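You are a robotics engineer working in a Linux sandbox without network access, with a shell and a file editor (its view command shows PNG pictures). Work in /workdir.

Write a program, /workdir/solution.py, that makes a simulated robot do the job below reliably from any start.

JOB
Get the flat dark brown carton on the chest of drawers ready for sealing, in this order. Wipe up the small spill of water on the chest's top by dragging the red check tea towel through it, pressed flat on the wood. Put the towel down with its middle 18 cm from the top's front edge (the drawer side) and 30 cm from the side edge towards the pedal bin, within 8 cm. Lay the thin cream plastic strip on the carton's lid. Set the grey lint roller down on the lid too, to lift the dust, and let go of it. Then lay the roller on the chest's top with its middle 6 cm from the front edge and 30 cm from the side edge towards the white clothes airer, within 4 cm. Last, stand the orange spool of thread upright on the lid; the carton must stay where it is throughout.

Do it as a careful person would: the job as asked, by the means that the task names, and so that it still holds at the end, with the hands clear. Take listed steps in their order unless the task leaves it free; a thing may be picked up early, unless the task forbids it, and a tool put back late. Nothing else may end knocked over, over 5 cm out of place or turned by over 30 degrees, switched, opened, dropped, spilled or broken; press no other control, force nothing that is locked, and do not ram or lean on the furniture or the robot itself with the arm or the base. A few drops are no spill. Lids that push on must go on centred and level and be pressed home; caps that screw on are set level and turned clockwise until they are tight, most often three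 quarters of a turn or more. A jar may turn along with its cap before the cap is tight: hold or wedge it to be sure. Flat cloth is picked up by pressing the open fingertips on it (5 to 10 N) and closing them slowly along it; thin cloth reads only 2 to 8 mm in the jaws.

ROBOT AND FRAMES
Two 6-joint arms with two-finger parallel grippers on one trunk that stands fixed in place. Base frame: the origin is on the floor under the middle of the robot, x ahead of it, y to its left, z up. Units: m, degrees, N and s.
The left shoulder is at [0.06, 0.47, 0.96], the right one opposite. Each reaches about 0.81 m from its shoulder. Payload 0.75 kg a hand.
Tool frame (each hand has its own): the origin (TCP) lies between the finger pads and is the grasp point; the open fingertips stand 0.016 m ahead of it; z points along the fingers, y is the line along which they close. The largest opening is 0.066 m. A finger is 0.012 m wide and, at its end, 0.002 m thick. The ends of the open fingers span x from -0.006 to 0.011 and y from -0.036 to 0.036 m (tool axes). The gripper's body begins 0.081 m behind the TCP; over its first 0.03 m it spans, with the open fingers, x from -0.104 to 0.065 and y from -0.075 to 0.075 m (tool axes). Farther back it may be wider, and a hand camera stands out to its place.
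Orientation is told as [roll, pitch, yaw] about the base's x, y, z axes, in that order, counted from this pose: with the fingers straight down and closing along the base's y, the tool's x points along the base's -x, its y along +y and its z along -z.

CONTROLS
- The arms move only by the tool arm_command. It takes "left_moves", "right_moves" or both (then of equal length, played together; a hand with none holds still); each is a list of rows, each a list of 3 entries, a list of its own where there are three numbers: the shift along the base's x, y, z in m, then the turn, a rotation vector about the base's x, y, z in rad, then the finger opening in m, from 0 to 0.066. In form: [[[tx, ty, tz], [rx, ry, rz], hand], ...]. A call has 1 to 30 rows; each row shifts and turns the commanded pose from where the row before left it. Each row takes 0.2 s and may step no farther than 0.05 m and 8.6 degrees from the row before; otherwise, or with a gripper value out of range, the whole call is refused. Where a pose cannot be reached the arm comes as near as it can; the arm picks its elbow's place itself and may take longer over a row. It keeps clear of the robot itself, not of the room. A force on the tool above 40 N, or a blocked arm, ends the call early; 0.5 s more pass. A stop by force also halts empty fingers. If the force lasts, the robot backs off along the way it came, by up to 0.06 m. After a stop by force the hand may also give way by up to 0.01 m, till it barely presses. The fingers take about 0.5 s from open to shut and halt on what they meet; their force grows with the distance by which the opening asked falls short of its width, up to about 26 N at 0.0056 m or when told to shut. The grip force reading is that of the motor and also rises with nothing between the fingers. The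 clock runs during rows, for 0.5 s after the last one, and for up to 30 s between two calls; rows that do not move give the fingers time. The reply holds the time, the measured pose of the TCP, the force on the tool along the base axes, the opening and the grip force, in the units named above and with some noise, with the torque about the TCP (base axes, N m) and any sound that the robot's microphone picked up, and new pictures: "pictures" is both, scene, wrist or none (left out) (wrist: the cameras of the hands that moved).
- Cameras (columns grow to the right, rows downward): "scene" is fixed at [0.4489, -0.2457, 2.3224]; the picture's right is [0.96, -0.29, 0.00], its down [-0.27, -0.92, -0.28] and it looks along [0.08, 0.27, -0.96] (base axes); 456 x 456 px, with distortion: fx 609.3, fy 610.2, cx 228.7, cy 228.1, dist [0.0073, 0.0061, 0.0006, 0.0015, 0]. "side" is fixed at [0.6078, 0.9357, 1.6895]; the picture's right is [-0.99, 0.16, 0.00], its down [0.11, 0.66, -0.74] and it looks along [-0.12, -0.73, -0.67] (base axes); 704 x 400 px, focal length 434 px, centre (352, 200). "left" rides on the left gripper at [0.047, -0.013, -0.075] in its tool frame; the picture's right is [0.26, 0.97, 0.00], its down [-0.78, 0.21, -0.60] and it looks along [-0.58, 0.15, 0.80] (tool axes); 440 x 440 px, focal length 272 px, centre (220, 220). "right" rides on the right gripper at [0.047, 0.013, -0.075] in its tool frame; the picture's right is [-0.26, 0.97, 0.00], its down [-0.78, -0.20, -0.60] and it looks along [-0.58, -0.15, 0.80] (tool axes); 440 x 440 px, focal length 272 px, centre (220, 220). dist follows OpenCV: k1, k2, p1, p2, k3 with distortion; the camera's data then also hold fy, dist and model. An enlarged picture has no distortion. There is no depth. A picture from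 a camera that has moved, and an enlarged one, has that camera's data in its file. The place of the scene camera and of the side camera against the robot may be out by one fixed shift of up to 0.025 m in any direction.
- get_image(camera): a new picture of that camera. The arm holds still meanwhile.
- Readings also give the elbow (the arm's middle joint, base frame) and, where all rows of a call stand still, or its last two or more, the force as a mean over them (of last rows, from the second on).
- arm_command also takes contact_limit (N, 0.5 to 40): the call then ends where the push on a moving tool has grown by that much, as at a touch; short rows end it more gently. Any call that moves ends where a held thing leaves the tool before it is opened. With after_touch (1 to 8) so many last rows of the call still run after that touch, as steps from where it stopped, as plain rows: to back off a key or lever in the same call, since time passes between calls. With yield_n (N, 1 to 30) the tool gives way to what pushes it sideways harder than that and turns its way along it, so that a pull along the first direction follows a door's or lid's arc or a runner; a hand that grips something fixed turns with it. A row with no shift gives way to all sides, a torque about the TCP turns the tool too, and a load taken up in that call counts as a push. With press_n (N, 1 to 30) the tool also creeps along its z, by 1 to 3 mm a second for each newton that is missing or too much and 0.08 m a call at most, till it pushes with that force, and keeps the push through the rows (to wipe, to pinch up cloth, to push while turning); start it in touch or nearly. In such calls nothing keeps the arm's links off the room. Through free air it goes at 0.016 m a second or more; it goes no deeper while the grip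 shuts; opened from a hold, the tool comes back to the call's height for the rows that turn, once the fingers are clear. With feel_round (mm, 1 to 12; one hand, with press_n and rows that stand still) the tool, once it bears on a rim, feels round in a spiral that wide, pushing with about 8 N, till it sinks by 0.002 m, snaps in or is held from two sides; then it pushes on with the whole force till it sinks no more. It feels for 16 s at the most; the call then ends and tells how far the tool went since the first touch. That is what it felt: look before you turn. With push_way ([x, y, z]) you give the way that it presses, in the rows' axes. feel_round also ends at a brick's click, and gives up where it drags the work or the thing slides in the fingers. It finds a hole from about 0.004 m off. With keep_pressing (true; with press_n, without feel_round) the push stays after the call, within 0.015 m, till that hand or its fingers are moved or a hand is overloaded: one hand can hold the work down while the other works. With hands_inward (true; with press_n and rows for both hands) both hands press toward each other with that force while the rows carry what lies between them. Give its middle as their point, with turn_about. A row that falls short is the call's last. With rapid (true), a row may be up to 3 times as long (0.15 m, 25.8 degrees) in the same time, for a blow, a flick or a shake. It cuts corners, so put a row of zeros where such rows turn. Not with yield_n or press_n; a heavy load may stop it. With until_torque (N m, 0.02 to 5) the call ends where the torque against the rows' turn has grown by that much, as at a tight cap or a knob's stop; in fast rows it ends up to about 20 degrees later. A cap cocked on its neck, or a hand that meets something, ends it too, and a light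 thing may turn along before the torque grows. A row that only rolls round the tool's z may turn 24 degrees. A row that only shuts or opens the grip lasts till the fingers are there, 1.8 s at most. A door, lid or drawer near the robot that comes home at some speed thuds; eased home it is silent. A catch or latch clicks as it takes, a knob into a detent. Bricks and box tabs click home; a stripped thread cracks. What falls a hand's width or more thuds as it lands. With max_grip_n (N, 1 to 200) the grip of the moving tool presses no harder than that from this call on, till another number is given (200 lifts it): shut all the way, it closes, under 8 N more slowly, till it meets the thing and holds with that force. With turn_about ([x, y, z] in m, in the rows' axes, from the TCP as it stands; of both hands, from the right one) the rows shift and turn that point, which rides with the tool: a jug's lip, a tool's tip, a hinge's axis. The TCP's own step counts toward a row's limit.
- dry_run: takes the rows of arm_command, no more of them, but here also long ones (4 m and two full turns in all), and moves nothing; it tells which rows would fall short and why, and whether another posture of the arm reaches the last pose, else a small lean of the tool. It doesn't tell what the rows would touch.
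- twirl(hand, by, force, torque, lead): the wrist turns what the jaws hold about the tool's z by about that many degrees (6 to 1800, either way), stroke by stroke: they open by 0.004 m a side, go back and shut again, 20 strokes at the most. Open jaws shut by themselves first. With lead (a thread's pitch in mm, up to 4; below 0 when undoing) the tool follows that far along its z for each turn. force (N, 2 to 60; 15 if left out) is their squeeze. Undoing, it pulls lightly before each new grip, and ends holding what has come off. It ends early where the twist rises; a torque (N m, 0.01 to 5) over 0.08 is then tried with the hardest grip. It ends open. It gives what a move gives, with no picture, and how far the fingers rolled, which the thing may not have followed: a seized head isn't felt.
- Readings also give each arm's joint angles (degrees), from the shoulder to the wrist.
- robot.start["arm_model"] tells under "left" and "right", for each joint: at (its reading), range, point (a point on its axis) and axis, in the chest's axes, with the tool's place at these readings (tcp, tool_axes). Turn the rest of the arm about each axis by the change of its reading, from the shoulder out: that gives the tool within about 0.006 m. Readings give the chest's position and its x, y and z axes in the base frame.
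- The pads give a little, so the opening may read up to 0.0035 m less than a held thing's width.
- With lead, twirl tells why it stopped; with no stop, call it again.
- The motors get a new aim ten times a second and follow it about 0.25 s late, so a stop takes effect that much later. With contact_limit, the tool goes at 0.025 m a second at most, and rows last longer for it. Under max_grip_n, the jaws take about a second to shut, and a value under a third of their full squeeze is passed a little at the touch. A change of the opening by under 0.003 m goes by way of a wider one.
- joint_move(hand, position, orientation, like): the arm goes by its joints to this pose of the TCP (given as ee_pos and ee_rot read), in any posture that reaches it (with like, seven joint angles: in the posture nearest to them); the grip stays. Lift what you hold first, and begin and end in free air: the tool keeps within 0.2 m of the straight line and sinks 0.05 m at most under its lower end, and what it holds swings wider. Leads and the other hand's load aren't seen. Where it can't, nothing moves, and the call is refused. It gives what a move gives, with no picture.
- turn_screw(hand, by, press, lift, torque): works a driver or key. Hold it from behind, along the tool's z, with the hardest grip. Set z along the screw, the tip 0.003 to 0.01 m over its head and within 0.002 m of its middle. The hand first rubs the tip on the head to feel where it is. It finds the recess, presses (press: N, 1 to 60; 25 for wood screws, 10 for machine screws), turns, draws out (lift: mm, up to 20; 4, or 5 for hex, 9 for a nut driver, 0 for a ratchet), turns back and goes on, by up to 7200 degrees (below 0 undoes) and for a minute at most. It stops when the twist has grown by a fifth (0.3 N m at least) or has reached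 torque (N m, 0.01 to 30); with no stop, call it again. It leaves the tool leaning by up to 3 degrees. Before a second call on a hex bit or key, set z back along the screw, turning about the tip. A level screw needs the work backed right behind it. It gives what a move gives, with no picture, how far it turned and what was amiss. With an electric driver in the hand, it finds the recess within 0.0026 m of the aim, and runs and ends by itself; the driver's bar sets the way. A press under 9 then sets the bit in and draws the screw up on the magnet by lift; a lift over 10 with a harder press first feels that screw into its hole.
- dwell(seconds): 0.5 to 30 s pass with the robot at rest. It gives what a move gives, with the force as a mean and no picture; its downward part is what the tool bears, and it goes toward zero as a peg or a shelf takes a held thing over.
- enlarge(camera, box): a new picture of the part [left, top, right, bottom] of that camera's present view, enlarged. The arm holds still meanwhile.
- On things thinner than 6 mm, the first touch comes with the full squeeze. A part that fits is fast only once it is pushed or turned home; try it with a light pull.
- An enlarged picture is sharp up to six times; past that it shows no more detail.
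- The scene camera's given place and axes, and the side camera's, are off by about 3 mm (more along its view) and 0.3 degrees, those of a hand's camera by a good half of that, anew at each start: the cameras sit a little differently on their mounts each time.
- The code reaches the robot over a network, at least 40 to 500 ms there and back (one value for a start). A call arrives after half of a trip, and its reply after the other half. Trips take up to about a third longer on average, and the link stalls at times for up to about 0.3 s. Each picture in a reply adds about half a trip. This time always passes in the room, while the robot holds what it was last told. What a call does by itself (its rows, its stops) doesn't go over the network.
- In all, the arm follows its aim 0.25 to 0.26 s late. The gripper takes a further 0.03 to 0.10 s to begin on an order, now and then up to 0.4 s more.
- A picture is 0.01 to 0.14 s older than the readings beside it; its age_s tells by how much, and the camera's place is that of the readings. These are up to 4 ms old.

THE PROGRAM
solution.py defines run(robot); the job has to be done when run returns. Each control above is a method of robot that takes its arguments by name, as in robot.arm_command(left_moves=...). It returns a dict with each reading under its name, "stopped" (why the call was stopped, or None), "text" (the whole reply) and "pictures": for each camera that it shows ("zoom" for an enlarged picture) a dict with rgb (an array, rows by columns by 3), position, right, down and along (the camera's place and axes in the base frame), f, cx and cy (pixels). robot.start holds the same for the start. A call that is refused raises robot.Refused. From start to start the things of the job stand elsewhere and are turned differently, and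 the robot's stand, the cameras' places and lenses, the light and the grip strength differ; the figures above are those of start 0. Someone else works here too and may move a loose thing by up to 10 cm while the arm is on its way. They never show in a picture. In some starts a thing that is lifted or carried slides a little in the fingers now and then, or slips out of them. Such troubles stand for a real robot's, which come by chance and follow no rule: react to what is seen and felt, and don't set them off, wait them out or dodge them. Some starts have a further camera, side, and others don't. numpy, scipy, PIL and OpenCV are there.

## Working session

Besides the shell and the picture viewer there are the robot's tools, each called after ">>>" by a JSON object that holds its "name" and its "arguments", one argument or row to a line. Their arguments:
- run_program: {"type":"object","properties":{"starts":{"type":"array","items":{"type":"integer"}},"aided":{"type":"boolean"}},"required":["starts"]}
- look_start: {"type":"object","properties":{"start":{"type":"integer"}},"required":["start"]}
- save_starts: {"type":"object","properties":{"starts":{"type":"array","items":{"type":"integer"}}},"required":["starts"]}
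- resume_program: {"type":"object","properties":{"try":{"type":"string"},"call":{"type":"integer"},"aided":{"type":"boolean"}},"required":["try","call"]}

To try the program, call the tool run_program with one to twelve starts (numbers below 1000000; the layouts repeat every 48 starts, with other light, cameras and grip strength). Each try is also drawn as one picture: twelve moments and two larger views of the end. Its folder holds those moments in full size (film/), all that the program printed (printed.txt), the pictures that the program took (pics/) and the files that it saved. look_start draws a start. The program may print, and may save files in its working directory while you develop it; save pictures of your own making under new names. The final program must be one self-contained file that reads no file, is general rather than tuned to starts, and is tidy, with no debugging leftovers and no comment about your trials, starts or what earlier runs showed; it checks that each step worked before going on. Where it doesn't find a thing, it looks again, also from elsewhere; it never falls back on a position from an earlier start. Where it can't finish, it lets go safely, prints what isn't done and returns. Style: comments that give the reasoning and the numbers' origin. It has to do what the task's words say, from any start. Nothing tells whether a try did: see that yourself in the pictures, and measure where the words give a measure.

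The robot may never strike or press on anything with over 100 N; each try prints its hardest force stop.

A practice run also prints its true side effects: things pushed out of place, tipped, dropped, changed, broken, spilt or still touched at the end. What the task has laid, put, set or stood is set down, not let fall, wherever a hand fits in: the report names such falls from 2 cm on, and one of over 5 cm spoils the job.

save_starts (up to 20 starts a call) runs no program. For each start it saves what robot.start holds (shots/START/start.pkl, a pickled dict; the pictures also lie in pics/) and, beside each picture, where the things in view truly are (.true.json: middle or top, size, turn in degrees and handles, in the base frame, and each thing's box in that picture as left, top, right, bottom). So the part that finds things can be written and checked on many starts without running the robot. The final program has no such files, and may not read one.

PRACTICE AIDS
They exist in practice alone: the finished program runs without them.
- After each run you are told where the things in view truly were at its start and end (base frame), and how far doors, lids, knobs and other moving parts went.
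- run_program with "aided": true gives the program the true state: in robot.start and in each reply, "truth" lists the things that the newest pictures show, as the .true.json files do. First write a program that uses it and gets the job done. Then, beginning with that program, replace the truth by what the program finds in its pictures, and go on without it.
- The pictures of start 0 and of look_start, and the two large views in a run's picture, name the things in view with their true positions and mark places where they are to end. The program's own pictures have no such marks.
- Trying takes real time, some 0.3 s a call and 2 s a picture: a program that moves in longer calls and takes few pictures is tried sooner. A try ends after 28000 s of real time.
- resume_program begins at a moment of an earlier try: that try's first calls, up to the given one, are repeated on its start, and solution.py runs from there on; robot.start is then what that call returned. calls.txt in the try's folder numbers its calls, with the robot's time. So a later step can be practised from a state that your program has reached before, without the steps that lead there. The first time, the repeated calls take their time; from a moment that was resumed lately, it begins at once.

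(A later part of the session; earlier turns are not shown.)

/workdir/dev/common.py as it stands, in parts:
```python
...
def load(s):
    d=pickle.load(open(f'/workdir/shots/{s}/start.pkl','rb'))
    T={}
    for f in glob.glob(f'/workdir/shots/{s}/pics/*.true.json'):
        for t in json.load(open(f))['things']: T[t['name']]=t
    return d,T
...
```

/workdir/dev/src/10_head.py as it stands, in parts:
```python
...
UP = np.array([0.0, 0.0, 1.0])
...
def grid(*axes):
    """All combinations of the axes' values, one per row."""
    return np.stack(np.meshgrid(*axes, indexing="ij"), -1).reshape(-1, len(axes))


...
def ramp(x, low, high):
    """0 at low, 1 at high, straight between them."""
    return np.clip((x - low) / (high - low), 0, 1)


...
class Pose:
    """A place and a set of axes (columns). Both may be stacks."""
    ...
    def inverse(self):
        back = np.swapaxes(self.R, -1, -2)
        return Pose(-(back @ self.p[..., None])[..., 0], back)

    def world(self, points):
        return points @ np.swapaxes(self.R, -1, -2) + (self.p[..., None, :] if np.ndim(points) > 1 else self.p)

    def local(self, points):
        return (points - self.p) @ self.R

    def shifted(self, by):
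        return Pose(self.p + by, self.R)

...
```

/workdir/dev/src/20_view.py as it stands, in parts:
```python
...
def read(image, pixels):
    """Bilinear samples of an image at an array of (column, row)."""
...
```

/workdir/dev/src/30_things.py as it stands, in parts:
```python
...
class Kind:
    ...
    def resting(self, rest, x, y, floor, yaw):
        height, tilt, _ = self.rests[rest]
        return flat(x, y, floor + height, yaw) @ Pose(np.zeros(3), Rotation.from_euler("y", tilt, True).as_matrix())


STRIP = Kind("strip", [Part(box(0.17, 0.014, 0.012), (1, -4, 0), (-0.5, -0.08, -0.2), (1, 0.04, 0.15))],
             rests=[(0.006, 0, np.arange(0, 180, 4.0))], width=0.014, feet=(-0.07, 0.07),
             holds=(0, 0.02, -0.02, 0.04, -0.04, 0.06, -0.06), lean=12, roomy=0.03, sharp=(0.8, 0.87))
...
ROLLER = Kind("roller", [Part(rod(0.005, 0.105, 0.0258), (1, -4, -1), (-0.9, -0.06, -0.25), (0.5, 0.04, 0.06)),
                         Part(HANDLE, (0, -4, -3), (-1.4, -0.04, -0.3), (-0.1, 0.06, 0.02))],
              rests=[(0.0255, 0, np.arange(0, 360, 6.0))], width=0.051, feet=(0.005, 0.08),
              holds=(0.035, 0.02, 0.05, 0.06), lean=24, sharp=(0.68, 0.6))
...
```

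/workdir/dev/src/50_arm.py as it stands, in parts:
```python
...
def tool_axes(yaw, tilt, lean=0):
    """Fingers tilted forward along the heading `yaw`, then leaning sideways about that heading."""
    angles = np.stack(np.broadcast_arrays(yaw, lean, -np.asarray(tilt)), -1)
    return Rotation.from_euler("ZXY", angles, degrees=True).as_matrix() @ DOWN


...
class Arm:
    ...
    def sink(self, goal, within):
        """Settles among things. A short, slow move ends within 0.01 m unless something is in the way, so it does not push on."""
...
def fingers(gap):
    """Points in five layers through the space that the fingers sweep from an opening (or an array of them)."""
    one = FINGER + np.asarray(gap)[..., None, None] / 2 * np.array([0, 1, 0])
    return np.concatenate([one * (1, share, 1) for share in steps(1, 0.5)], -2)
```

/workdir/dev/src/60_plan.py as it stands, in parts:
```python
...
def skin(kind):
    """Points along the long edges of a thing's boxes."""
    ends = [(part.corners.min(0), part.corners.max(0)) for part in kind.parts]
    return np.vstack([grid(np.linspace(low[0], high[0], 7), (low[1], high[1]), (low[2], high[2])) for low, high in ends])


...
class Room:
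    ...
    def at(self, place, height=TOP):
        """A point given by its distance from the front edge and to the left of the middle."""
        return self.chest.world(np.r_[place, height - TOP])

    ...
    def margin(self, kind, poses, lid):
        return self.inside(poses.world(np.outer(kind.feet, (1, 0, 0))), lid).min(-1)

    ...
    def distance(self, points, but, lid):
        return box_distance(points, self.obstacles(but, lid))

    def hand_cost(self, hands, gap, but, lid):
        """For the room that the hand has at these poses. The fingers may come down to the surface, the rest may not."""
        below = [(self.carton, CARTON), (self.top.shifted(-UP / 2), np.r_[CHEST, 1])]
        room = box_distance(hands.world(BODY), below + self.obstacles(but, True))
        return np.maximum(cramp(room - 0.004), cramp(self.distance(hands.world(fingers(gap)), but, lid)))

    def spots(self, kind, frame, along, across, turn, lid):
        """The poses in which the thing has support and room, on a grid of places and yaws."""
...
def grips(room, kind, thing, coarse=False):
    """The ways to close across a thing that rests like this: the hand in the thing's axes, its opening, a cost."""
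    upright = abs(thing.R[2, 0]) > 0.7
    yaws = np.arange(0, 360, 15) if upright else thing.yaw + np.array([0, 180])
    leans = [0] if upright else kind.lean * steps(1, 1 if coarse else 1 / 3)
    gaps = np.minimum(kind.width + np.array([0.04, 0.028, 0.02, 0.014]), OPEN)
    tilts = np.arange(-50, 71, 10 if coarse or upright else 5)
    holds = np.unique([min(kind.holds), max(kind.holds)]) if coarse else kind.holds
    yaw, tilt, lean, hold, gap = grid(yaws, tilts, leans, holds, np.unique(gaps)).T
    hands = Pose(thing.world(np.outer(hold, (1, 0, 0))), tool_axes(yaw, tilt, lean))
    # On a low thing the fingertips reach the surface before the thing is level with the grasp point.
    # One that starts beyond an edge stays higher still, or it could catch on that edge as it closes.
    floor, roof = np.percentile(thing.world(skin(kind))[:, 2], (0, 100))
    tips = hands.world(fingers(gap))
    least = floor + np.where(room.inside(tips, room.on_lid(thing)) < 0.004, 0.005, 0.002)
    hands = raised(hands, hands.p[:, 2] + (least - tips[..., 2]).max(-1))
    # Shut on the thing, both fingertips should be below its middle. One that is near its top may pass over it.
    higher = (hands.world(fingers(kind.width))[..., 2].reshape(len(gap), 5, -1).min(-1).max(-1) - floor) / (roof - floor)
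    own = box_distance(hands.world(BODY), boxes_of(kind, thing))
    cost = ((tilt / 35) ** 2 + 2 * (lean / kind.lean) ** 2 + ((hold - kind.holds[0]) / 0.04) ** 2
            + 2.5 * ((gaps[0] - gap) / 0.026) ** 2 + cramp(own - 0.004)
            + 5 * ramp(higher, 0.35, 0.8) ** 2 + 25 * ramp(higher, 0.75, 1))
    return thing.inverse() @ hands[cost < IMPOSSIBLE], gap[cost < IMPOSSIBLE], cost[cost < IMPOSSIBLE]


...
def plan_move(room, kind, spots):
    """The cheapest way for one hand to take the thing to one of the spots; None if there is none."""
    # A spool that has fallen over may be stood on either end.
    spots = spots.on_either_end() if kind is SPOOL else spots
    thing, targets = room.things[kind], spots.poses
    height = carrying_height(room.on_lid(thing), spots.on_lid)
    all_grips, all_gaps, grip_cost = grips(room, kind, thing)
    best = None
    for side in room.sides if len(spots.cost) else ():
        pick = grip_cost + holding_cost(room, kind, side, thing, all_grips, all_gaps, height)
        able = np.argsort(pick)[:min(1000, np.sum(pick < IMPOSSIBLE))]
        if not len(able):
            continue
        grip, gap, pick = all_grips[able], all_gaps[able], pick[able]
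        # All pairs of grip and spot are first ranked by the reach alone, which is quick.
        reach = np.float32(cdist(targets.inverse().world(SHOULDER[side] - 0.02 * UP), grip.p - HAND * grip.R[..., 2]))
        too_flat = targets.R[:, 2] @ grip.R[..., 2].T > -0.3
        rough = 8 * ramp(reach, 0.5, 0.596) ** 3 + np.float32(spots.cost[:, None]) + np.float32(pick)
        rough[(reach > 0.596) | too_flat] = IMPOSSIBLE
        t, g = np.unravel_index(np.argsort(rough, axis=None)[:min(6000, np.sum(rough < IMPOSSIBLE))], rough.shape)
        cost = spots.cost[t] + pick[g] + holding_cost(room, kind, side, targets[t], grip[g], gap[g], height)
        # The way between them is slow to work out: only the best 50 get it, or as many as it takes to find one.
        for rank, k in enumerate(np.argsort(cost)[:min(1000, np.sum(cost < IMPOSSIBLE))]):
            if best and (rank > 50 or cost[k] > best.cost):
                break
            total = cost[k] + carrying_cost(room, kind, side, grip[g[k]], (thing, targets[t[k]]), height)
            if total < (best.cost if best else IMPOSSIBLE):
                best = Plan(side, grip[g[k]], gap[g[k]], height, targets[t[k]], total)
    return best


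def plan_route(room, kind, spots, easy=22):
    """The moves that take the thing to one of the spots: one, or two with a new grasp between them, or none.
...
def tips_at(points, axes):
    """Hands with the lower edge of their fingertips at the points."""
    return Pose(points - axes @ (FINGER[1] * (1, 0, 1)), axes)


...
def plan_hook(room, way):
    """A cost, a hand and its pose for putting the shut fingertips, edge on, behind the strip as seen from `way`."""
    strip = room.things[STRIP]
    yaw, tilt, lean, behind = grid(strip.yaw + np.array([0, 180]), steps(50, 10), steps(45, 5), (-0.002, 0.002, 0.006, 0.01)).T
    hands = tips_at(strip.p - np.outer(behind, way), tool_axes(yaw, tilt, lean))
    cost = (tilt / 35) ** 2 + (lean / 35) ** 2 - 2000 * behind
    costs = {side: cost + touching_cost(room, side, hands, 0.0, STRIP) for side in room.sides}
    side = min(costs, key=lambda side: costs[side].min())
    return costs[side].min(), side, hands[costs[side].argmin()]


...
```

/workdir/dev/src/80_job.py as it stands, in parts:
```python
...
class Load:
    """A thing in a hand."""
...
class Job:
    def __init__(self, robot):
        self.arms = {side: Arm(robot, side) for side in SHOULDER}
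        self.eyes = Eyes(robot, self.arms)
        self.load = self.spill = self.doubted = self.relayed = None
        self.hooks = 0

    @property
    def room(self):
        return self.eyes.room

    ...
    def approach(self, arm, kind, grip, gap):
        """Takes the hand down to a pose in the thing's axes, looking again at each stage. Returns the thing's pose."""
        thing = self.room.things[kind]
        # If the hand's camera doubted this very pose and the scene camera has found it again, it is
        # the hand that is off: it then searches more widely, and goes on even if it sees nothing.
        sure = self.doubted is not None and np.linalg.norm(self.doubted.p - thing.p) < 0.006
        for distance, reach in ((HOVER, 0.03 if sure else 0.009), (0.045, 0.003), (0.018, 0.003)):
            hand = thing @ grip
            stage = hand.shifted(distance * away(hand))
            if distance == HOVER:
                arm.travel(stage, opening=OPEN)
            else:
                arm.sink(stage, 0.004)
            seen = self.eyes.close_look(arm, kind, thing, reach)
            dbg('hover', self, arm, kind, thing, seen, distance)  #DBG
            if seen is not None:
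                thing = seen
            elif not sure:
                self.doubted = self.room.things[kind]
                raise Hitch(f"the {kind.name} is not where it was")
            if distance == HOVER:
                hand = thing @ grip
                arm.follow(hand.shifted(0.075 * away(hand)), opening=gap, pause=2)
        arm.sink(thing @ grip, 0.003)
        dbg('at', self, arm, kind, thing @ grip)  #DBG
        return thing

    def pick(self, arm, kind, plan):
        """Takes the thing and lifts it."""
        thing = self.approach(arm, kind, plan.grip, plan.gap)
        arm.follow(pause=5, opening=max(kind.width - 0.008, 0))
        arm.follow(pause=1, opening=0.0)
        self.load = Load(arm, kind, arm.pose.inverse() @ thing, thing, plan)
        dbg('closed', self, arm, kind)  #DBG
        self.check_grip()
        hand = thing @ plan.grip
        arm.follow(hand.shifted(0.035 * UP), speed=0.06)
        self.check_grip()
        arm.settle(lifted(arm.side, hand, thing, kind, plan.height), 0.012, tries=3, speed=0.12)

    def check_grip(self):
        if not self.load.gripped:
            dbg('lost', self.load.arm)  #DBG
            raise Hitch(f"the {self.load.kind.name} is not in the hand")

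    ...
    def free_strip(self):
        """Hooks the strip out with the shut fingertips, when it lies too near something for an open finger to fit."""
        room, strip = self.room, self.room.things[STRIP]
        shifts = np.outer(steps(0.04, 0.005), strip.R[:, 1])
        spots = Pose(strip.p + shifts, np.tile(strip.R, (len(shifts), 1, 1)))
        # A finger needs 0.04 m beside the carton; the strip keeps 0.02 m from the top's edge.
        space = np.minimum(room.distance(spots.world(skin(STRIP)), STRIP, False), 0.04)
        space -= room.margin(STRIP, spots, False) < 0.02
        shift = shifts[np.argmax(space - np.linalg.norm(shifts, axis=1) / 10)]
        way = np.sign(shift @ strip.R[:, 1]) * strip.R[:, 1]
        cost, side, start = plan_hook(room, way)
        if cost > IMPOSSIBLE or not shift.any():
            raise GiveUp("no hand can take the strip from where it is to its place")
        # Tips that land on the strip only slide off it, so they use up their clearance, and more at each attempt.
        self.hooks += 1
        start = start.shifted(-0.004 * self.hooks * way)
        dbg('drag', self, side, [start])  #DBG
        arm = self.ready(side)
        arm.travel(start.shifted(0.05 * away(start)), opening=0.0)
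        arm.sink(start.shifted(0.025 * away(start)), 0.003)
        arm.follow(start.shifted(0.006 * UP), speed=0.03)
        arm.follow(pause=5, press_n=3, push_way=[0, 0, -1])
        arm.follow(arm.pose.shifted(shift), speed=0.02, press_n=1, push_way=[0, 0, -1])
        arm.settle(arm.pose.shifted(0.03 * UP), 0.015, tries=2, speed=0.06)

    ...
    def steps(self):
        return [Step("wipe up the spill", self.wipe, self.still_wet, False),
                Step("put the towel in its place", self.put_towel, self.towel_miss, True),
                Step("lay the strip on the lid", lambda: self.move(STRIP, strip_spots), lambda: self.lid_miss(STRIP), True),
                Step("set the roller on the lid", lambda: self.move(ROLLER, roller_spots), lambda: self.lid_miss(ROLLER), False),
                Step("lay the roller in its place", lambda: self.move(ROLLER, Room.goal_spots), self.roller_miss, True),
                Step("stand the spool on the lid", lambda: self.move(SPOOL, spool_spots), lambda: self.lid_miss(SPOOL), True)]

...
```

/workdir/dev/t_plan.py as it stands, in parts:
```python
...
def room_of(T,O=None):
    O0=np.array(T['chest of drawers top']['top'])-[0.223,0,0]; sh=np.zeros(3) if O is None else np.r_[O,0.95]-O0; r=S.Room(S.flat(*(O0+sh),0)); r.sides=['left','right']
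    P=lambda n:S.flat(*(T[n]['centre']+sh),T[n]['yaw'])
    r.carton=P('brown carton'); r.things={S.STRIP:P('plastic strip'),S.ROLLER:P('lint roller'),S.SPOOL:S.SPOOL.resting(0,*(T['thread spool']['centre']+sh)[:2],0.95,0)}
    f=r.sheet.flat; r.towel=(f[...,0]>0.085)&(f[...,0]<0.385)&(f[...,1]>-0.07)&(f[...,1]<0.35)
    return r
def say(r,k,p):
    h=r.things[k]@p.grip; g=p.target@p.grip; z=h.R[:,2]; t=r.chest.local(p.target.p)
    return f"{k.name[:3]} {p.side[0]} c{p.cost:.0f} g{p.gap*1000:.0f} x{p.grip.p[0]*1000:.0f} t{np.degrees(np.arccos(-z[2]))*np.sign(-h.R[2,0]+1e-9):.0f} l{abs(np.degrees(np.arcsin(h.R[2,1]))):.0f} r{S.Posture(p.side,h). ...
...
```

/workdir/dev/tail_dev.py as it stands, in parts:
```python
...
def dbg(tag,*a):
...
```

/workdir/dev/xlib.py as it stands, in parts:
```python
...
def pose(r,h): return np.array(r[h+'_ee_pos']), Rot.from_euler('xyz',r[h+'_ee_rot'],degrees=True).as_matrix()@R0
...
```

View /workdir/v/t.png

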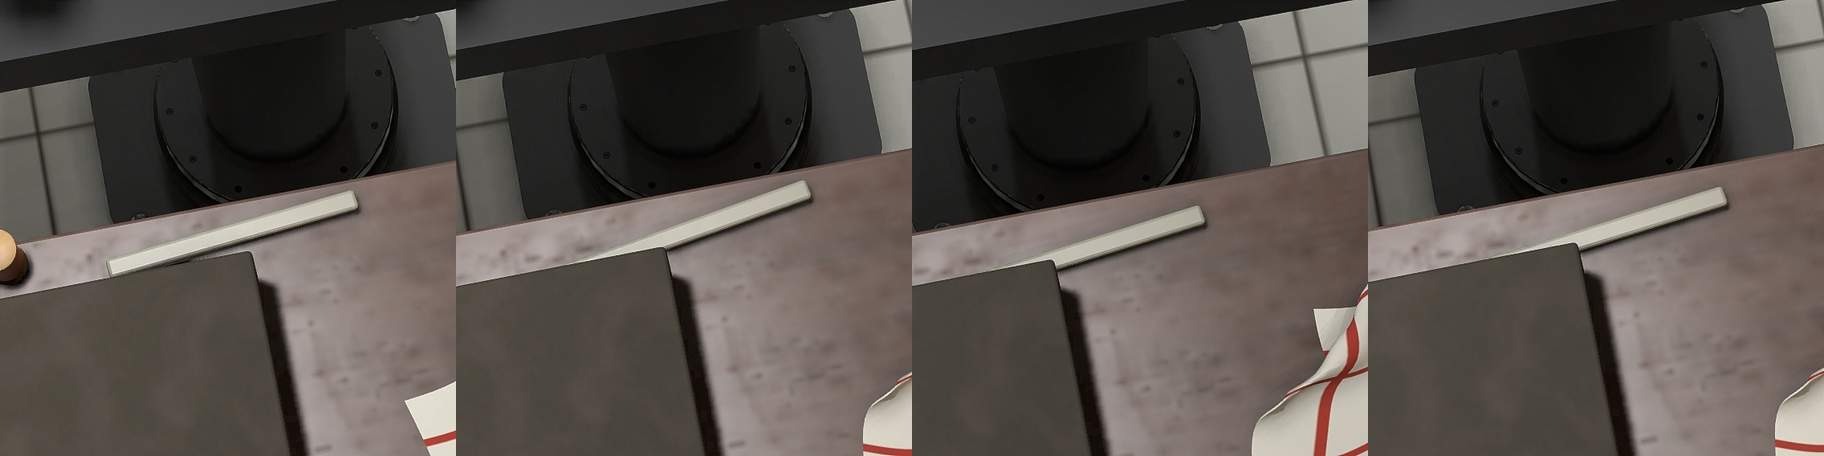

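```bash
cd /workdir/dev; python - <<'EOF'
def sub(f,a,b):
    s=open(f).read(); assert s.count(a)==1,(f,a,s.count(a)); open(f,'w').write(s.replace(a,b))
P='src/60_plan.py'; J='src/80_job.py'
sub(P,'''    def hand_cost(self, hands, gap, but, lid):''','''    def clearing(self, kind):
        """The level shift that takes a thing, as it is lifted, 0.015 m clear of all else and 0.02 m inside the top's edges."""
        thing, shifts = self.things[kind], grid(steps(0.02, 0.004), steps(0.02, 0.004), [0])
        space = np.minimum(self.distance(thing.world(skin(kind)) + shifts[:, None] + 0.02 * UP, kind, False), 0.015)
        inside = np.minimum(self.inside(thing.p + shifts, False), 0.02)
        return shifts[np.argmax(space + inside / 2 - np.linalg.norm(shifts, axis=1) / 10)]

    def hand_cost(self, hands, gap, but, lid):''')
sub(P,'''    all_grips, all_gaps, grip_cost = grips(room, kind, thing)
''','''    all_grips, all_gaps, grip_cost = grips(room, kind, thing)
    clear = thing.shifted(room.clearing(kind))
''')
sub(P,'''(thing, targets[t[k]]), height)''','''(clear, targets[t[k]]), height)''')
sub(P,'''    # On a low thing the fingertips reach the surface before the thing is level with the grasp point.
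    # One that starts beyond an edge stays higher still, or it could catch on that edge as it closes.
    floor, roof = np.percentile(thing.world(skin(kind))[:, 2], (0, 100))
    tips = hands.world(fingers(gap))
    least = floor + np.where(room.inside(tips, room.on_lid(thing)) < 0.004, 0.005, 0.002)
''','''    # On a low thing the fingertips reach the surface before the thing is level with the grasp point. They keep
    # further off the lid, lest they drag the light carton, and further still beyond an edge, on which they could catch.
    floor, roof = np.percentile(thing.world(skin(kind))[:, 2], (0, 100))
    tips, on_lid = hands.world(fingers(gap)), room.on_lid(thing)
    beyond = np.maximum(0.004 - room.inside(tips, on_lid), 0)
    least = floor + np.where(beyond > 0, 0.005, 0.004 if on_lid else 0.002)
''')
sub(P,'''            + 5 * ramp(higher, 0.35, 0.8) ** 2 + 25 * ramp(higher, 0.75, 1))''','''            + 5 * ramp(higher, 0.35, 0.8) ** 2 + 25 * ramp(higher, 0.75, 1)
            + 150 * np.max(beyond * (tips[..., 2] < floor + 0.01), -1))''')
sub(P,'''    hands = tips_at(strip.p - np.outer(behind, way), tool_axes(yaw, tilt, lean))
    cost = (tilt / 35) ** 2 + (lean / 35) ** 2 - 2000 * behind
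''','''    points = strip.p - np.outer(behind, way)
    hands = tips_at(points, tool_axes(yaw, tilt, lean))
    cost = (tilt / 35) ** 2 + (lean / 35) ** 2 - 2000 * behind + 1000 * (room.inside(points, False) < 0.015)
''')
sub(J,'''        space -= room.margin(STRIP, spots, False) < 0.02
''','''        space -= room.inside(spots.p, False) < 0.018
''')
sub(J,'''        # A finger needs 0.04 m beside the carton; the strip keeps 0.02 m from the top's edge.''','''        # A finger needs 0.04 m beside the carton; the strip's middle keeps 0.018 m from the top's edge.''')
sub(J,'''        arm.sink(thing @ grip, 0.003)
''','''        arm.sink((thing @ grip).shifted(self.higher * UP), 0.003)
''')
sub(J,'''        self.hooks = 0
''','''        self.hooks = self.higher = 0
''')
sub(J,'''        self.load = Load(arm, kind, arm.pose.inverse() @ thing, thing, plan)
        dbg('closed', self, arm, kind)  #DBG
        self.check_grip()
        hand = thing @ plan.grip
''','''        # The jaws draw the thing to their middle, wherever the hand has gone meanwhile.
        self.load = Load(arm, kind, Pose(arm.pose.local(thing.p) * (1, 0, 1), plan.grip.R.T), thing, plan)
        dbg('closed', self, arm, kind)  #DBG
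        # Jaws that stay wide have caught on an edge, and empty ones have passed over the thing: the next grasp allows for it.
        self.higher = 0 if self.load.gripped else np.clip(self.higher + 0.003 * np.sign(arm.gap - kind.width), -0.006, 0.006)
        self.check_grip()
        thing = thing.shifted(self.room.clearing(kind))
        hand = thing @ plan.grip
''')
EOF
cat > t_drop.py <<'EOF'
"""Plans from random places where a thing may have been dropped or pushed to."""
from t_plan import *
seed=int(sys.argv[1]); rng=np.random.default_rng(seed); t0=time.time()
while time.time()-t0<float(sys.argv[2]):
    s=int(rng.integers(36)); d,T=load(s); r=room_of(T); k=[S.STRIP,S.STRIP,S.ROLLER,S.SPOOL][rng.integers(4)]; p=r.things[k]
    for _ in range(300):
        rest=int(k is S.SPOOL and rng.random()<0.5); c=p.p[:2]+rng.normal(0,0.03,2)+[0.015,0]
        q=k.resting(rest,*c,S.TOP,p.yaw+rng.normal(0,12 if k is not S.SPOOL else 90)); dist=r.distance(q.world(S.skin(k)),k,False)
        if 0.0002<dist<(0.006 if k is not S.ROLLER else 1) and r.inside(q.p,False)>0.008: break
    else: continue
    if k is not S.STRIP: r.things[S.STRIP]=S.STRIP.resting(0,*(r.carton.p[:2]+[0.02,-0.02]),S.LID,45)
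    if k is S.SPOOL: r.things[S.ROLLER]=S.ROLLER.resting(0,*r.at(S.ROLLER_GOAL)[:2],S.TOP,80)
    r.things[k]=q; spots={S.STRIP:S.strip_spots,S.ROLLER:S.roller_spots,S.SPOOL:S.spool_spots}[k](r)
    route=S.plan_route(r,k,spots); o=[]
    print(s,np.round(r.chest.p[:2],2),k.name,'lying'*rest,np.round(r.chest.local(q.p)[:2]*1000),f'y{q.yaw:.0f} d{dist*1000:.0f} clear',np.round(r.clearing(k)[:2]*1000),len(route),say(r,k,route[0]) if route else 'NONE',flush=True)
EOF
(timeout 570 python t_drop.py 1 480 > /tmp/p0.txt &  timeout 570 python t_drop.py 2 480 > /tmp/p1.txt; wait); sort -k4,4 /tmp/p0.txt /tmp/p1.txt | cut -c1-150
```

```text
3 [ 0.3  -0.25] roller  [ 64. 222.] y-84 d271 clear [0. 0.] 1 rol r c6 g66 x50 t26 l8 r47/43
3 [ 0.3  -0.25] spool  [  65. -379.] y24 d6 clear [-20.   0.] 1 spo r c3 g62 x4 t20 l0 r40/48
3 [ 0.3  -0.25] strip  [  44. -232.] y102 d1 clear [-16.   0.] 1 str r c11 g28 x69 t35 l0 r34/44
3 [ 0.3  -0.25] strip  [  53. -279.] y97 d3 clear [-16.  12.] 0 NONE
13 [ 0.35 -0.3 ] roller  [ 59. 333.] y-111 d333 clear [0. 0.] 1 rol r c8 g66 x50 t21 l8 r53/51
13 [ 0.35 -0.3 ] roller  [ 63. 270.] y-110 d328 clear [0. 0.] 1 rol r c7 g66 x50 t26 l8 r47/47
13 [ 0.35 -0.3 ] strip  [  26. -309.] y-74 d1 clear [-12. -20.] 1 str r c8 g28 x-24 t17 l8 r34/50
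27 [ 0.35 -0.3 ] spool  [  39. -339.] y-27 d1 clear [-4.  0.] 1 spo r c1 g62 x4 t20 l0 r37/49
27 [ 0.35 -0.3 ] strip  [  40. -241.] y77 d6 clear [-8.  8.] 1 str r c11 g28 x-66 t21 l8 r39/49
0 [0.35 0.2 ] roller  [ 52. 285.] y-84 d277 clear [0. 0.] 1 rol l c22 g66 x19 t-38 l16 r35/55
0 [0.35 0.2 ] spool lying [  55. -368.] y-50 d6 clear [-8. -8.] 2 spo l c53 g36 x-9 t67 l24 r56/40
0 [0.35 0.2 ] strip  [  48. -195.] y57 d0 clear [-16.   4.] 1 str r c9 g28 x-31 t40 l4 r45/52
0 [0.35 0.2 ] strip  [  51. -206.] y96 d3 clear [-12.   0.] 1 str l c11 g54 x74 t45 l4 r45/56
1 [0.35 0.1 ] roller  [ 11. 217.] y-90 d279 clear [12.  0.] 2 rol l c19 g66 x35 t9 l8 r44/51
1 [0.35 0.1 ] spool  [  64. -368.] y169 d2 clear [-16. -12.] 1 spo r c15 g62 x4 t20 l0 r40/52
1 [0.35 0.1 ] spool lying [  54. -376.] y6 d4 clear [-20.   0.] 1 spo r c11 g50 x-6 t-43 l16 r35/50
1 [0.35 0.1 ] strip  [  34. -220.] y59 d1 clear [-12.  20.] 1 str r c7 g34 x-29 t35 l0 r38/54
1 [0.35 0.1 ] strip  [  51. -275.] y82 d1 clear [-16.   0.] 0 NONE
15 [0.35 0.2 ] roller  [103. 246.] y89 d244 clear [0. 0.] 1 rol l c20 g65 x16 t-42 l24 r38/55
15 [0.35 0.2 ] spool  [  50. -312.] y-78 d3 clear [-12.   0.] 1 spo r c10 g62 x4 t20 l0 r49/55
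15 [0.35 0.2 ] spool lying [  46. -327.] y57 d0 clear [-16.   0.] 1 spo r c27 g36 x-5 t42 l24 r39/50
15 [0.35 0.2 ] spool lying [  49. -349.] y-71 d4 clear [-12.   0.] 0 NONE
18 [0.35 0.1 ] roller  [ 31. 339.] y78 d368 clear [0. 0.] 2 rol l c11 g66 x35 t21 l8 r40/50
18 [0.35 0.1 ] spool lying [  27. -350.] y34 d5 clear [0. 0.] 1 spo r c4 g62 x1 t30 l0 r34/46
19 [0.35 0.2 ] roller  [ 75. 236.] y-96 d282 clear [0. 0.] 1 rol l c20 g66 x20 t31 l8 r44/56
19 [0.35 0.2 ] spool  [  38. -348.] y-31 d4 clear [-8.  0.] 1 spo r c4 g62 x4 t40 l0 r39/50
2 [0.35 0.1 ] spool  [  55. -339.] y2 d1 clear [  0. -16.] 1 spo r c6 g62 x4 t20 l0 r40/51
2 [0.35 0.1 ] spool lying [  97. -346.] y-10 d5 clear [  0. -12.] 0 NONE
22 [0.35 0.2 ] roller  [ 34. 340.] y106 d367 clear [0. 0.] 1 rol l c22 g65 x17 t-38 l16 r36/55
22 [0.35 0.2 ] strip  [  42. -266.] y101 d5 clear [-12.  12.] 1 str l c27 g28 x73 t50 l8 r44/57
22 [0.35 0.2 ] strip  [  46. -257.] y81 d3 clear [-12.   4.] 1 str r c27 g28 x-68 t28 l12 r43/55
23 [0.35 0.1 ] spool lying [  28. -347.] y-106 d0 clear [0. 0.] 1 spo r c9 g36 x10 t34 l16 r33/48
23 [0.35 0.1 ] strip  [  49. -235.] y-100 d4 clear [-12.   0.] 1 str r c23 g28 x71 t37 l12 r36/49
24 [0.35 0.2 ] strip  [  17. -285.] y102 d3 clear [12.  0.] 1 str r c19 g28 x-28 t28 l12 r44/57
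24 [0.35 0.2 ] strip  [  38. -252.] y106 d2 clear [-16.   0.] 1 str l c16 g42 x74 t50 l0 r43/56
26 [0.35 0.1 ] roller  [ 63. 230.] y88 d233 clear [0. 0.] 2 rol l c17 g66 x35 t17 l8 r39/48
26 [0.35 0.1 ] roller  [ 64. 258.] y83 d262 clear [0. 0.] 2 rol l c17 g66 x35 t17 l8 r40/48
26 [0.35 0.1 ] strip  [  58. -161.] y90 d4 clear [-12.   0.] 2 str l c13 g54 x47 t25 l4 r55/47
26 [0.35 0.1 ] strip  [  58. -226.] y90 d5 clear [-12.   0.] 0 NONE
28 [0.35 0.2 ] roller  [ 38. 278.] y82 d319 clear [0. 0.] 1 rol l c21 g66 x19 t-38 l16 r33/55
28 [0.35 0.2 ] roller  [ 43. 251.] y70 d294 clear [0. 0.] 1 rol l c21 g66 x19 t-38 l16 r32/55
28 [0.35 0.2 ] spool  [  27. -346.] y40 d1 clear [0. 0.] 1 spo r c3 g62 x4 t40 l0 r39/50
28 [0.35 0.2 ] spool lying [  27. -342.] y-88 d6 clear [0. 0.] 1 spo r c10 g36 x9 t29 l16 r40/50
28 [0.35 0.2 ] strip  [  52. -243.] y97 d1 clear [-16.   0.] 1 str l c38 g28 x74 t51 l12 r43/57
28 [0.35 0.2 ] strip  [  60. -284.] y91 d3 clear [-12.   0.] 0 NONE
33 [0.35 0.1 ] spool lying [  49. -382.] y-21 d2 clear [-16.   4.] 1 spo r c11 g42 x-6 t-46 l8 r33/49
33 [0.35 0.1 ] strip  [  39. -267.] y71 d4 clear [-12.   4.] 1 str r c10 g34 x-46 t21 l8 r39/55
34 [0.35 0.1 ] spool  [  35. -335.] y-8 d4 clear [0. 0.] 1 spo r c2 g62 x4 t30 l0 r38/49
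34 [0.35 0.1 ] spool  [  53. -278.] y-171 d1 clear [-16.   0.] 1 spo r c14 g62 x4 t20 l0 r45/52
34 [0.35 0.1 ] spool lying [  15. -331.] y61 d3 clear [8. 0.] 1 spo r c8 g50 x-2 t-40 l0 r32/48
34 [0.35 0.1 ] strip  [  47. -237.] y-105 d2 clear [-16.   4.] 1 str r c15 g28 x68 t28 l12 r38/53
8 [0.35 0.1 ] strip  [  48. -208.] y-83 d6 clear [-12.   0.] 2 str l c15 g42 x-67 t25 l4 r56/47
8 [0.35 0.1 ] strip  [  56. -230.] y-94 d3 clear [-12.   0.] 0 NONE
9 [0.35 0.2 ] roller  [ 97. 247.] y-97 d304 clear [0. 0.] 1 rol l c22 g66 x19 t-38 l16 r40/55
9 [0.35 0.2 ] roller  [115. 232.] y-118 d265 clear [0. 0.] 1 rol l c22 g66 x60 t50 l8 r42/54
9 [0.35 0.2 ] strip  [  49. -315.] y-96 d6 clear [-12.   0.] 1 str r c8 g54 x65 t20 l4 r45/55
10 [0.4  0.35] roller  [ 89. 263.] y117 d293 clear [0. 0.] 1 rol l c11 g66 x19 t34 l16 r46/54
11 [0.4  0.05] roller  [ 32. 172.] y-91 d122 clear [0. 0.] 2 rol l c22 g66 x20 t31 l8 r47/54
11 [0.4  0.05] roller  [ 42. 152.] y-112 d102 clear [0. 0.] 1 rol r c23 g66 x60 t55 l0 r57/51
12 [0.35 0.15] roller  [ 73. 233.] y98 d250 clear [0. 0.] 1 rol l c29 g66 x60 t-50 l8 r37/57
16 [0.4  0.05] roller  [ 88. 282.] y89 d326 clear [0. 0.] 2 rol l c17 g66 x50 t26 l8 r45/51
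17 [0.4  0.15] roller  [ 90. 242.] y96 d256 clear [0. 0.] 1 rol l c33 g66 x60 t-52 l16 r42/58
20 [0.3  0.25] roller  [ 75. 197.] y-95 d250 clear [0. 0.] 1 rol l c11 g66 x20 t30 l0 r38/54
20 [0.3  0.25] roller  [ 82. 140.] y-82 d191 clear [0. 0.] 1 rol l c11 g66 x19 t34 l16 r40/53
31 [0.4  0.15] roller  [ 77. 204.] y-69 d261 clear [0. 0.] 2 rol l c30 g66 x35 t17 l16 r45/50
35 [0.4 0.2] roller  [ 57. 263.] y-94 d272 clear [0. 0.] 2 rol l c26 g66 x35 t17 l16 r40/50
5 [0.3  0.25] roller  [ 73. 367.] y70 d313 clear [0. 0.] 1 rol l c11 g66 x20 t31 l8 r37/54
6 [0.45 0.15] roller  [ 58. 163.] y91 d205 clear [0. 0.] 2 rol l c41 g65 x60 t50 l0 r47/54
11 [0.4  0.05] spool  [  60. -361.] y-46 d3 clear [-16. -12.] 0 NONE
11 [0.4  0.05] spool lying [  48. -357.] y24 d2 clear [-16.  -8.] 1 spo r c11 g62 x-7 t43 l16 r33/50
14 [0.4  0.15] spool  [  65. -355.] y36 d2 clear [-16. -12.] 0 NONE
16 [0.4  0.05] spool  [  54. -351.] y-160 d4 clear [-12.  -8.] 1 spo r c15 g62 x4 t20 l0 r41/53
17 [0.4  0.15] spool lying [  25. -316.] y83 d1 clear [0. 0.] 1 spo r c10 g36 x-1 t29 l16 r42/50
29 [0.3  0.05] spool lying [  28. -356.] y53 d6 clear [0. 0.] 1 spo r c5 g50 x1 t40 l0 r26/50
30 [0.3  0.25] spool  [  53. -367.] y-18 d3 clear [  0. -12.] 1 spo r c7 g62 x4 t30 l0 r41/54
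31 [0.4  0.15] spool lying [  81. -383.] y-67 d3 clear [  0. -12.] 1 spo r c20 g36 x7 t21 l8 r49/48
32 [0.3  0.05] spool  [  25. -305.] y17 d2 clear [0. 0.] 1 spo r c1 g62 x4 t20 l0 r35/49
32 [0.3  0.05] spool  [  41. -341.] y-4 d1 clear [0. 0.] 1 spo r c1 g62 x4 t20 l0 r34/49
32 [0.3  0.05] spool lying [  37. -345.] y-69 d5 clear [0. 0.] 1 spo r c11 g42 x-3 t-38 l16 r37/35
4 [0.3  0.15] spool lying [  46. -375.] y1 d6 clear [-12.   0.] 1 spo r c8 g62 x-1 t31 l8 r37/48
7 [0.4  0.05] spool  [  48. -327.] y-98 d6 clear [-12.   0.] 1 spo r c5 g62 x4 t20 l0 r43/53
10 [0.4  0.35] strip  [  30. -268.] y112 d1 clear [-12.  20.] 1 str l c13 g42 x74 t45 l4 r38/53
10 [0.4  0.35] strip  [  33. -166.] y110 d1 clear [-12.   0.] 1 str l c11 g42 x33 t45 l4 r37/56
11 [0.4  0.05] strip  [  53. -118.] y-84 d6 clear [-12.   0.] 1 str r c42 g42 x-16 t-17 l8 r55/54
11 [0.4  0.05] strip  [  77. -137.] y-106 d0 clear [-16.   0.] 1 str r c48 g42 x-33 t-23 l12 r55/54
12 [0.35 0.15] strip  [  23. -268.] y103 d3 clear [-12.  20.] 1 str l c26 g42 x74 t50 l8 r48/59
12 [0.35 0.15] strip  [  29. -239.] y99 d3 clear [-12.   0.] 1 str l c24 g42 x74 t50 l8 r47/59
14 [0.4  0.15] strip  [  18. -189.] y122 d1 clear [-12.   0.] 1 str l c36 g34 x75 t56 l12 r41/58
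14 [0.4  0.15] strip  [  46. -201.] y100 d2 clear [-16.   0.] 2 str l c25 g42 x65 t20 l4 r56/45
14 [0.4  0.15] strip  [  62. -157.] y89 d2 clear [-16.   0.] 2 str l c22 g54 x47 t25 l4 r56/45
14 [0.4  0.15] strip  [  62. -184.] y72 d2 clear [-16.   8.] 2 str l c31 g34 x68 t28 l12 r57/42
16 [0.4  0.05] strip  [  14. -253.] y80 d4 clear [ 8. 12.] 1 str r c21 g34 x-48 t25 l4 r40/57
16 [0.4  0.05] strip  [  23. -266.] y62 d2 clear [-12.   0.] 1 str r c17 g42 x-11 t36 l8 r37/56
16 [0.4  0.05] strip  [  36. -239.] y73 d6 clear [-8.  8.] 1 str r c14 g28 x-50 t36 l8 r37/54
17 [0.4  0.15] strip  [  37. -240.] y-108 d4 clear [-12.   4.] 1 str r c43 g34 x46 t21 l8 r47/55
17 [0.4  0.15] strip  [  44. -244.] y-102 d2 clear [-12.  12.] 1 str r c46 g28 x48 t28 l12 r45/54
17 [0.4  0.15] strip  [  54. -200.] y-104 d2 clear [-16.   0.] 2 str l c32 g28 x-69 t32 l12 r56/40
20 [0.3  0.25] strip  [  44. -236.] y103 d0 clear [-16.   0.] 1 str l c11 g28 x73 t45 l4 r37/51
20 [0.3  0.25] strip  [  54. -280.] y98 d1 clear [-12.  -4.] 0 NONE
20 [0.3  0.25] strip  [  60. -217.] y89 d2 clear [-16.   0.] 1 str l c14 g54 x76 t46 l8 r39/51
25 [0.4  0.05] strip  [  34. -245.] y101 d1 clear [-12.  12.] 1 str r c28 g28 x63 t16 l12 r52/56
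25 [0.4  0.05] strip  [  34. -291.] y92 d5 clear [ 0. 20.] 1 str r c29 g28 x63 t16 l12 r50/56
25 [0.4  0.05] strip  [  35. -243.] y98 d5 clear [-12.   0.] 1 str r c28 g28 x43 t16 l12 r51/56
29 [0.3  0.05] strip  [  45. -251.] y80 d4 clear [-12.   8.] 1 str r c14 g28 x-68 t28 l12 r31/43
29 [0.3  0.05] strip  [  47. -255.] y93 d3 clear [-16.   0.] 1 str r c9 g54 x63 t11 l4 r50/48
30 [0.3  0.25] strip  [  16. -218.] y-57 d2 clear [-12.   0.] 1 str l c13 g42 x-34 t45 l4 r36/55
30 [0.3  0.25] strip  [  16. -271.] y-97 d1 clear [ 4. 20.] 1 str r c17 g42 x29 t30 l0 r44/55
30 [0.3  0.25] strip  [  40. -212.] y-78 d6 clear [-12.   0.] 1 str l c8 g42 x-73 t45 l4 r36/51
30 [0.3  0.25] strip  [  56. -239.] y-93 d4 clear [-12.   0.] 0 NONE
30 [0.3  0.25] strip  [  59. -166.] y-98 d4 clear [-12.   0.] 1 str l c6 g54 x-52 t45 l0 r41/53
31 [0.4  0.15] strip  [  26. -260.] y66 d3 clear [-12.   0.] 1 str r c19 g28 x-76 t45 l4 r35/52
31 [0.4  0.15] strip  [  55. -256.] y92 d6 clear [-12.   4.] 0 NONE
32 [0.3  0.05] strip  [  66. -225.] y83 d5 clear [-12.   0.] 1 str r c9 g54 x59 t-6 l4 r50/51
32 [0.3  0.05] strip  [  79. -225.] y62 d1 clear [-12.  16.] 1 str r c18 g28 x57 t13 l8 r49/56
35 [0.4 0.2] strip  [  51. -225.] y96 d3 clear [-16.   0.] 2 str l c19 g54 x70 t-35 l4 r52/53
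4 [0.3  0.15] strip  [  29. -240.] y-112 d3 clear [-4. 12.] 1 str r c8 g42 x49 t30 l0 r37/49
4 [0.3  0.15] strip  [  48. -237.] y-102 d3 clear [-12.   4.] 1 str r c15 g28 x68 t28 l12 r38/50
4 [0.3  0.15] strip  [  49. -246.] y-81 d1 clear [-16.   0.] 1 str l c21 g28 x-74 t51 l12 r43/55
4 [0.3  0.15] strip  [  57. -221.] y-90 d5 clear [-12.   0.] 1 str l c28 g54 x-76 t46 l8 r48/56
5 [0.3  0.25] strip  [  34. -207.] y107 d4 clear [-12.   0.] 1 str l c10 g42 x52 t40 l4 r38/55
5 [0.3  0.25] strip  [  53. -222.] y81 d1 clear [-16.   0.] 0 NONE
6 [0.45 0.15] strip  [  35. -269.] y98 d2 clear [ 0. 16.] 2 str l c50 g28 x74 t46 l8 r55/54
6 [0.45 0.15] strip  [  51. -232.] y78 d0 clear [-16.   0.] 1 str r c30 g28 x-73 t41 l12 r45/56
6 [0.45 0.15] strip  [  53. -248.] y82 d1 clear [-16.   4.] 0 NONE
7 [0.4  0.05] strip  [  32. -238.] y-76 d1 clear [4. 0.] 1 str r c51 g28 x12 t28 l12 r50/59
7 [0.4  0.05] strip  [  53. -200.] y-105 d3 clear [-12.   0.] 1 str r c20 g28 x68 t28 l12 r41/55
```

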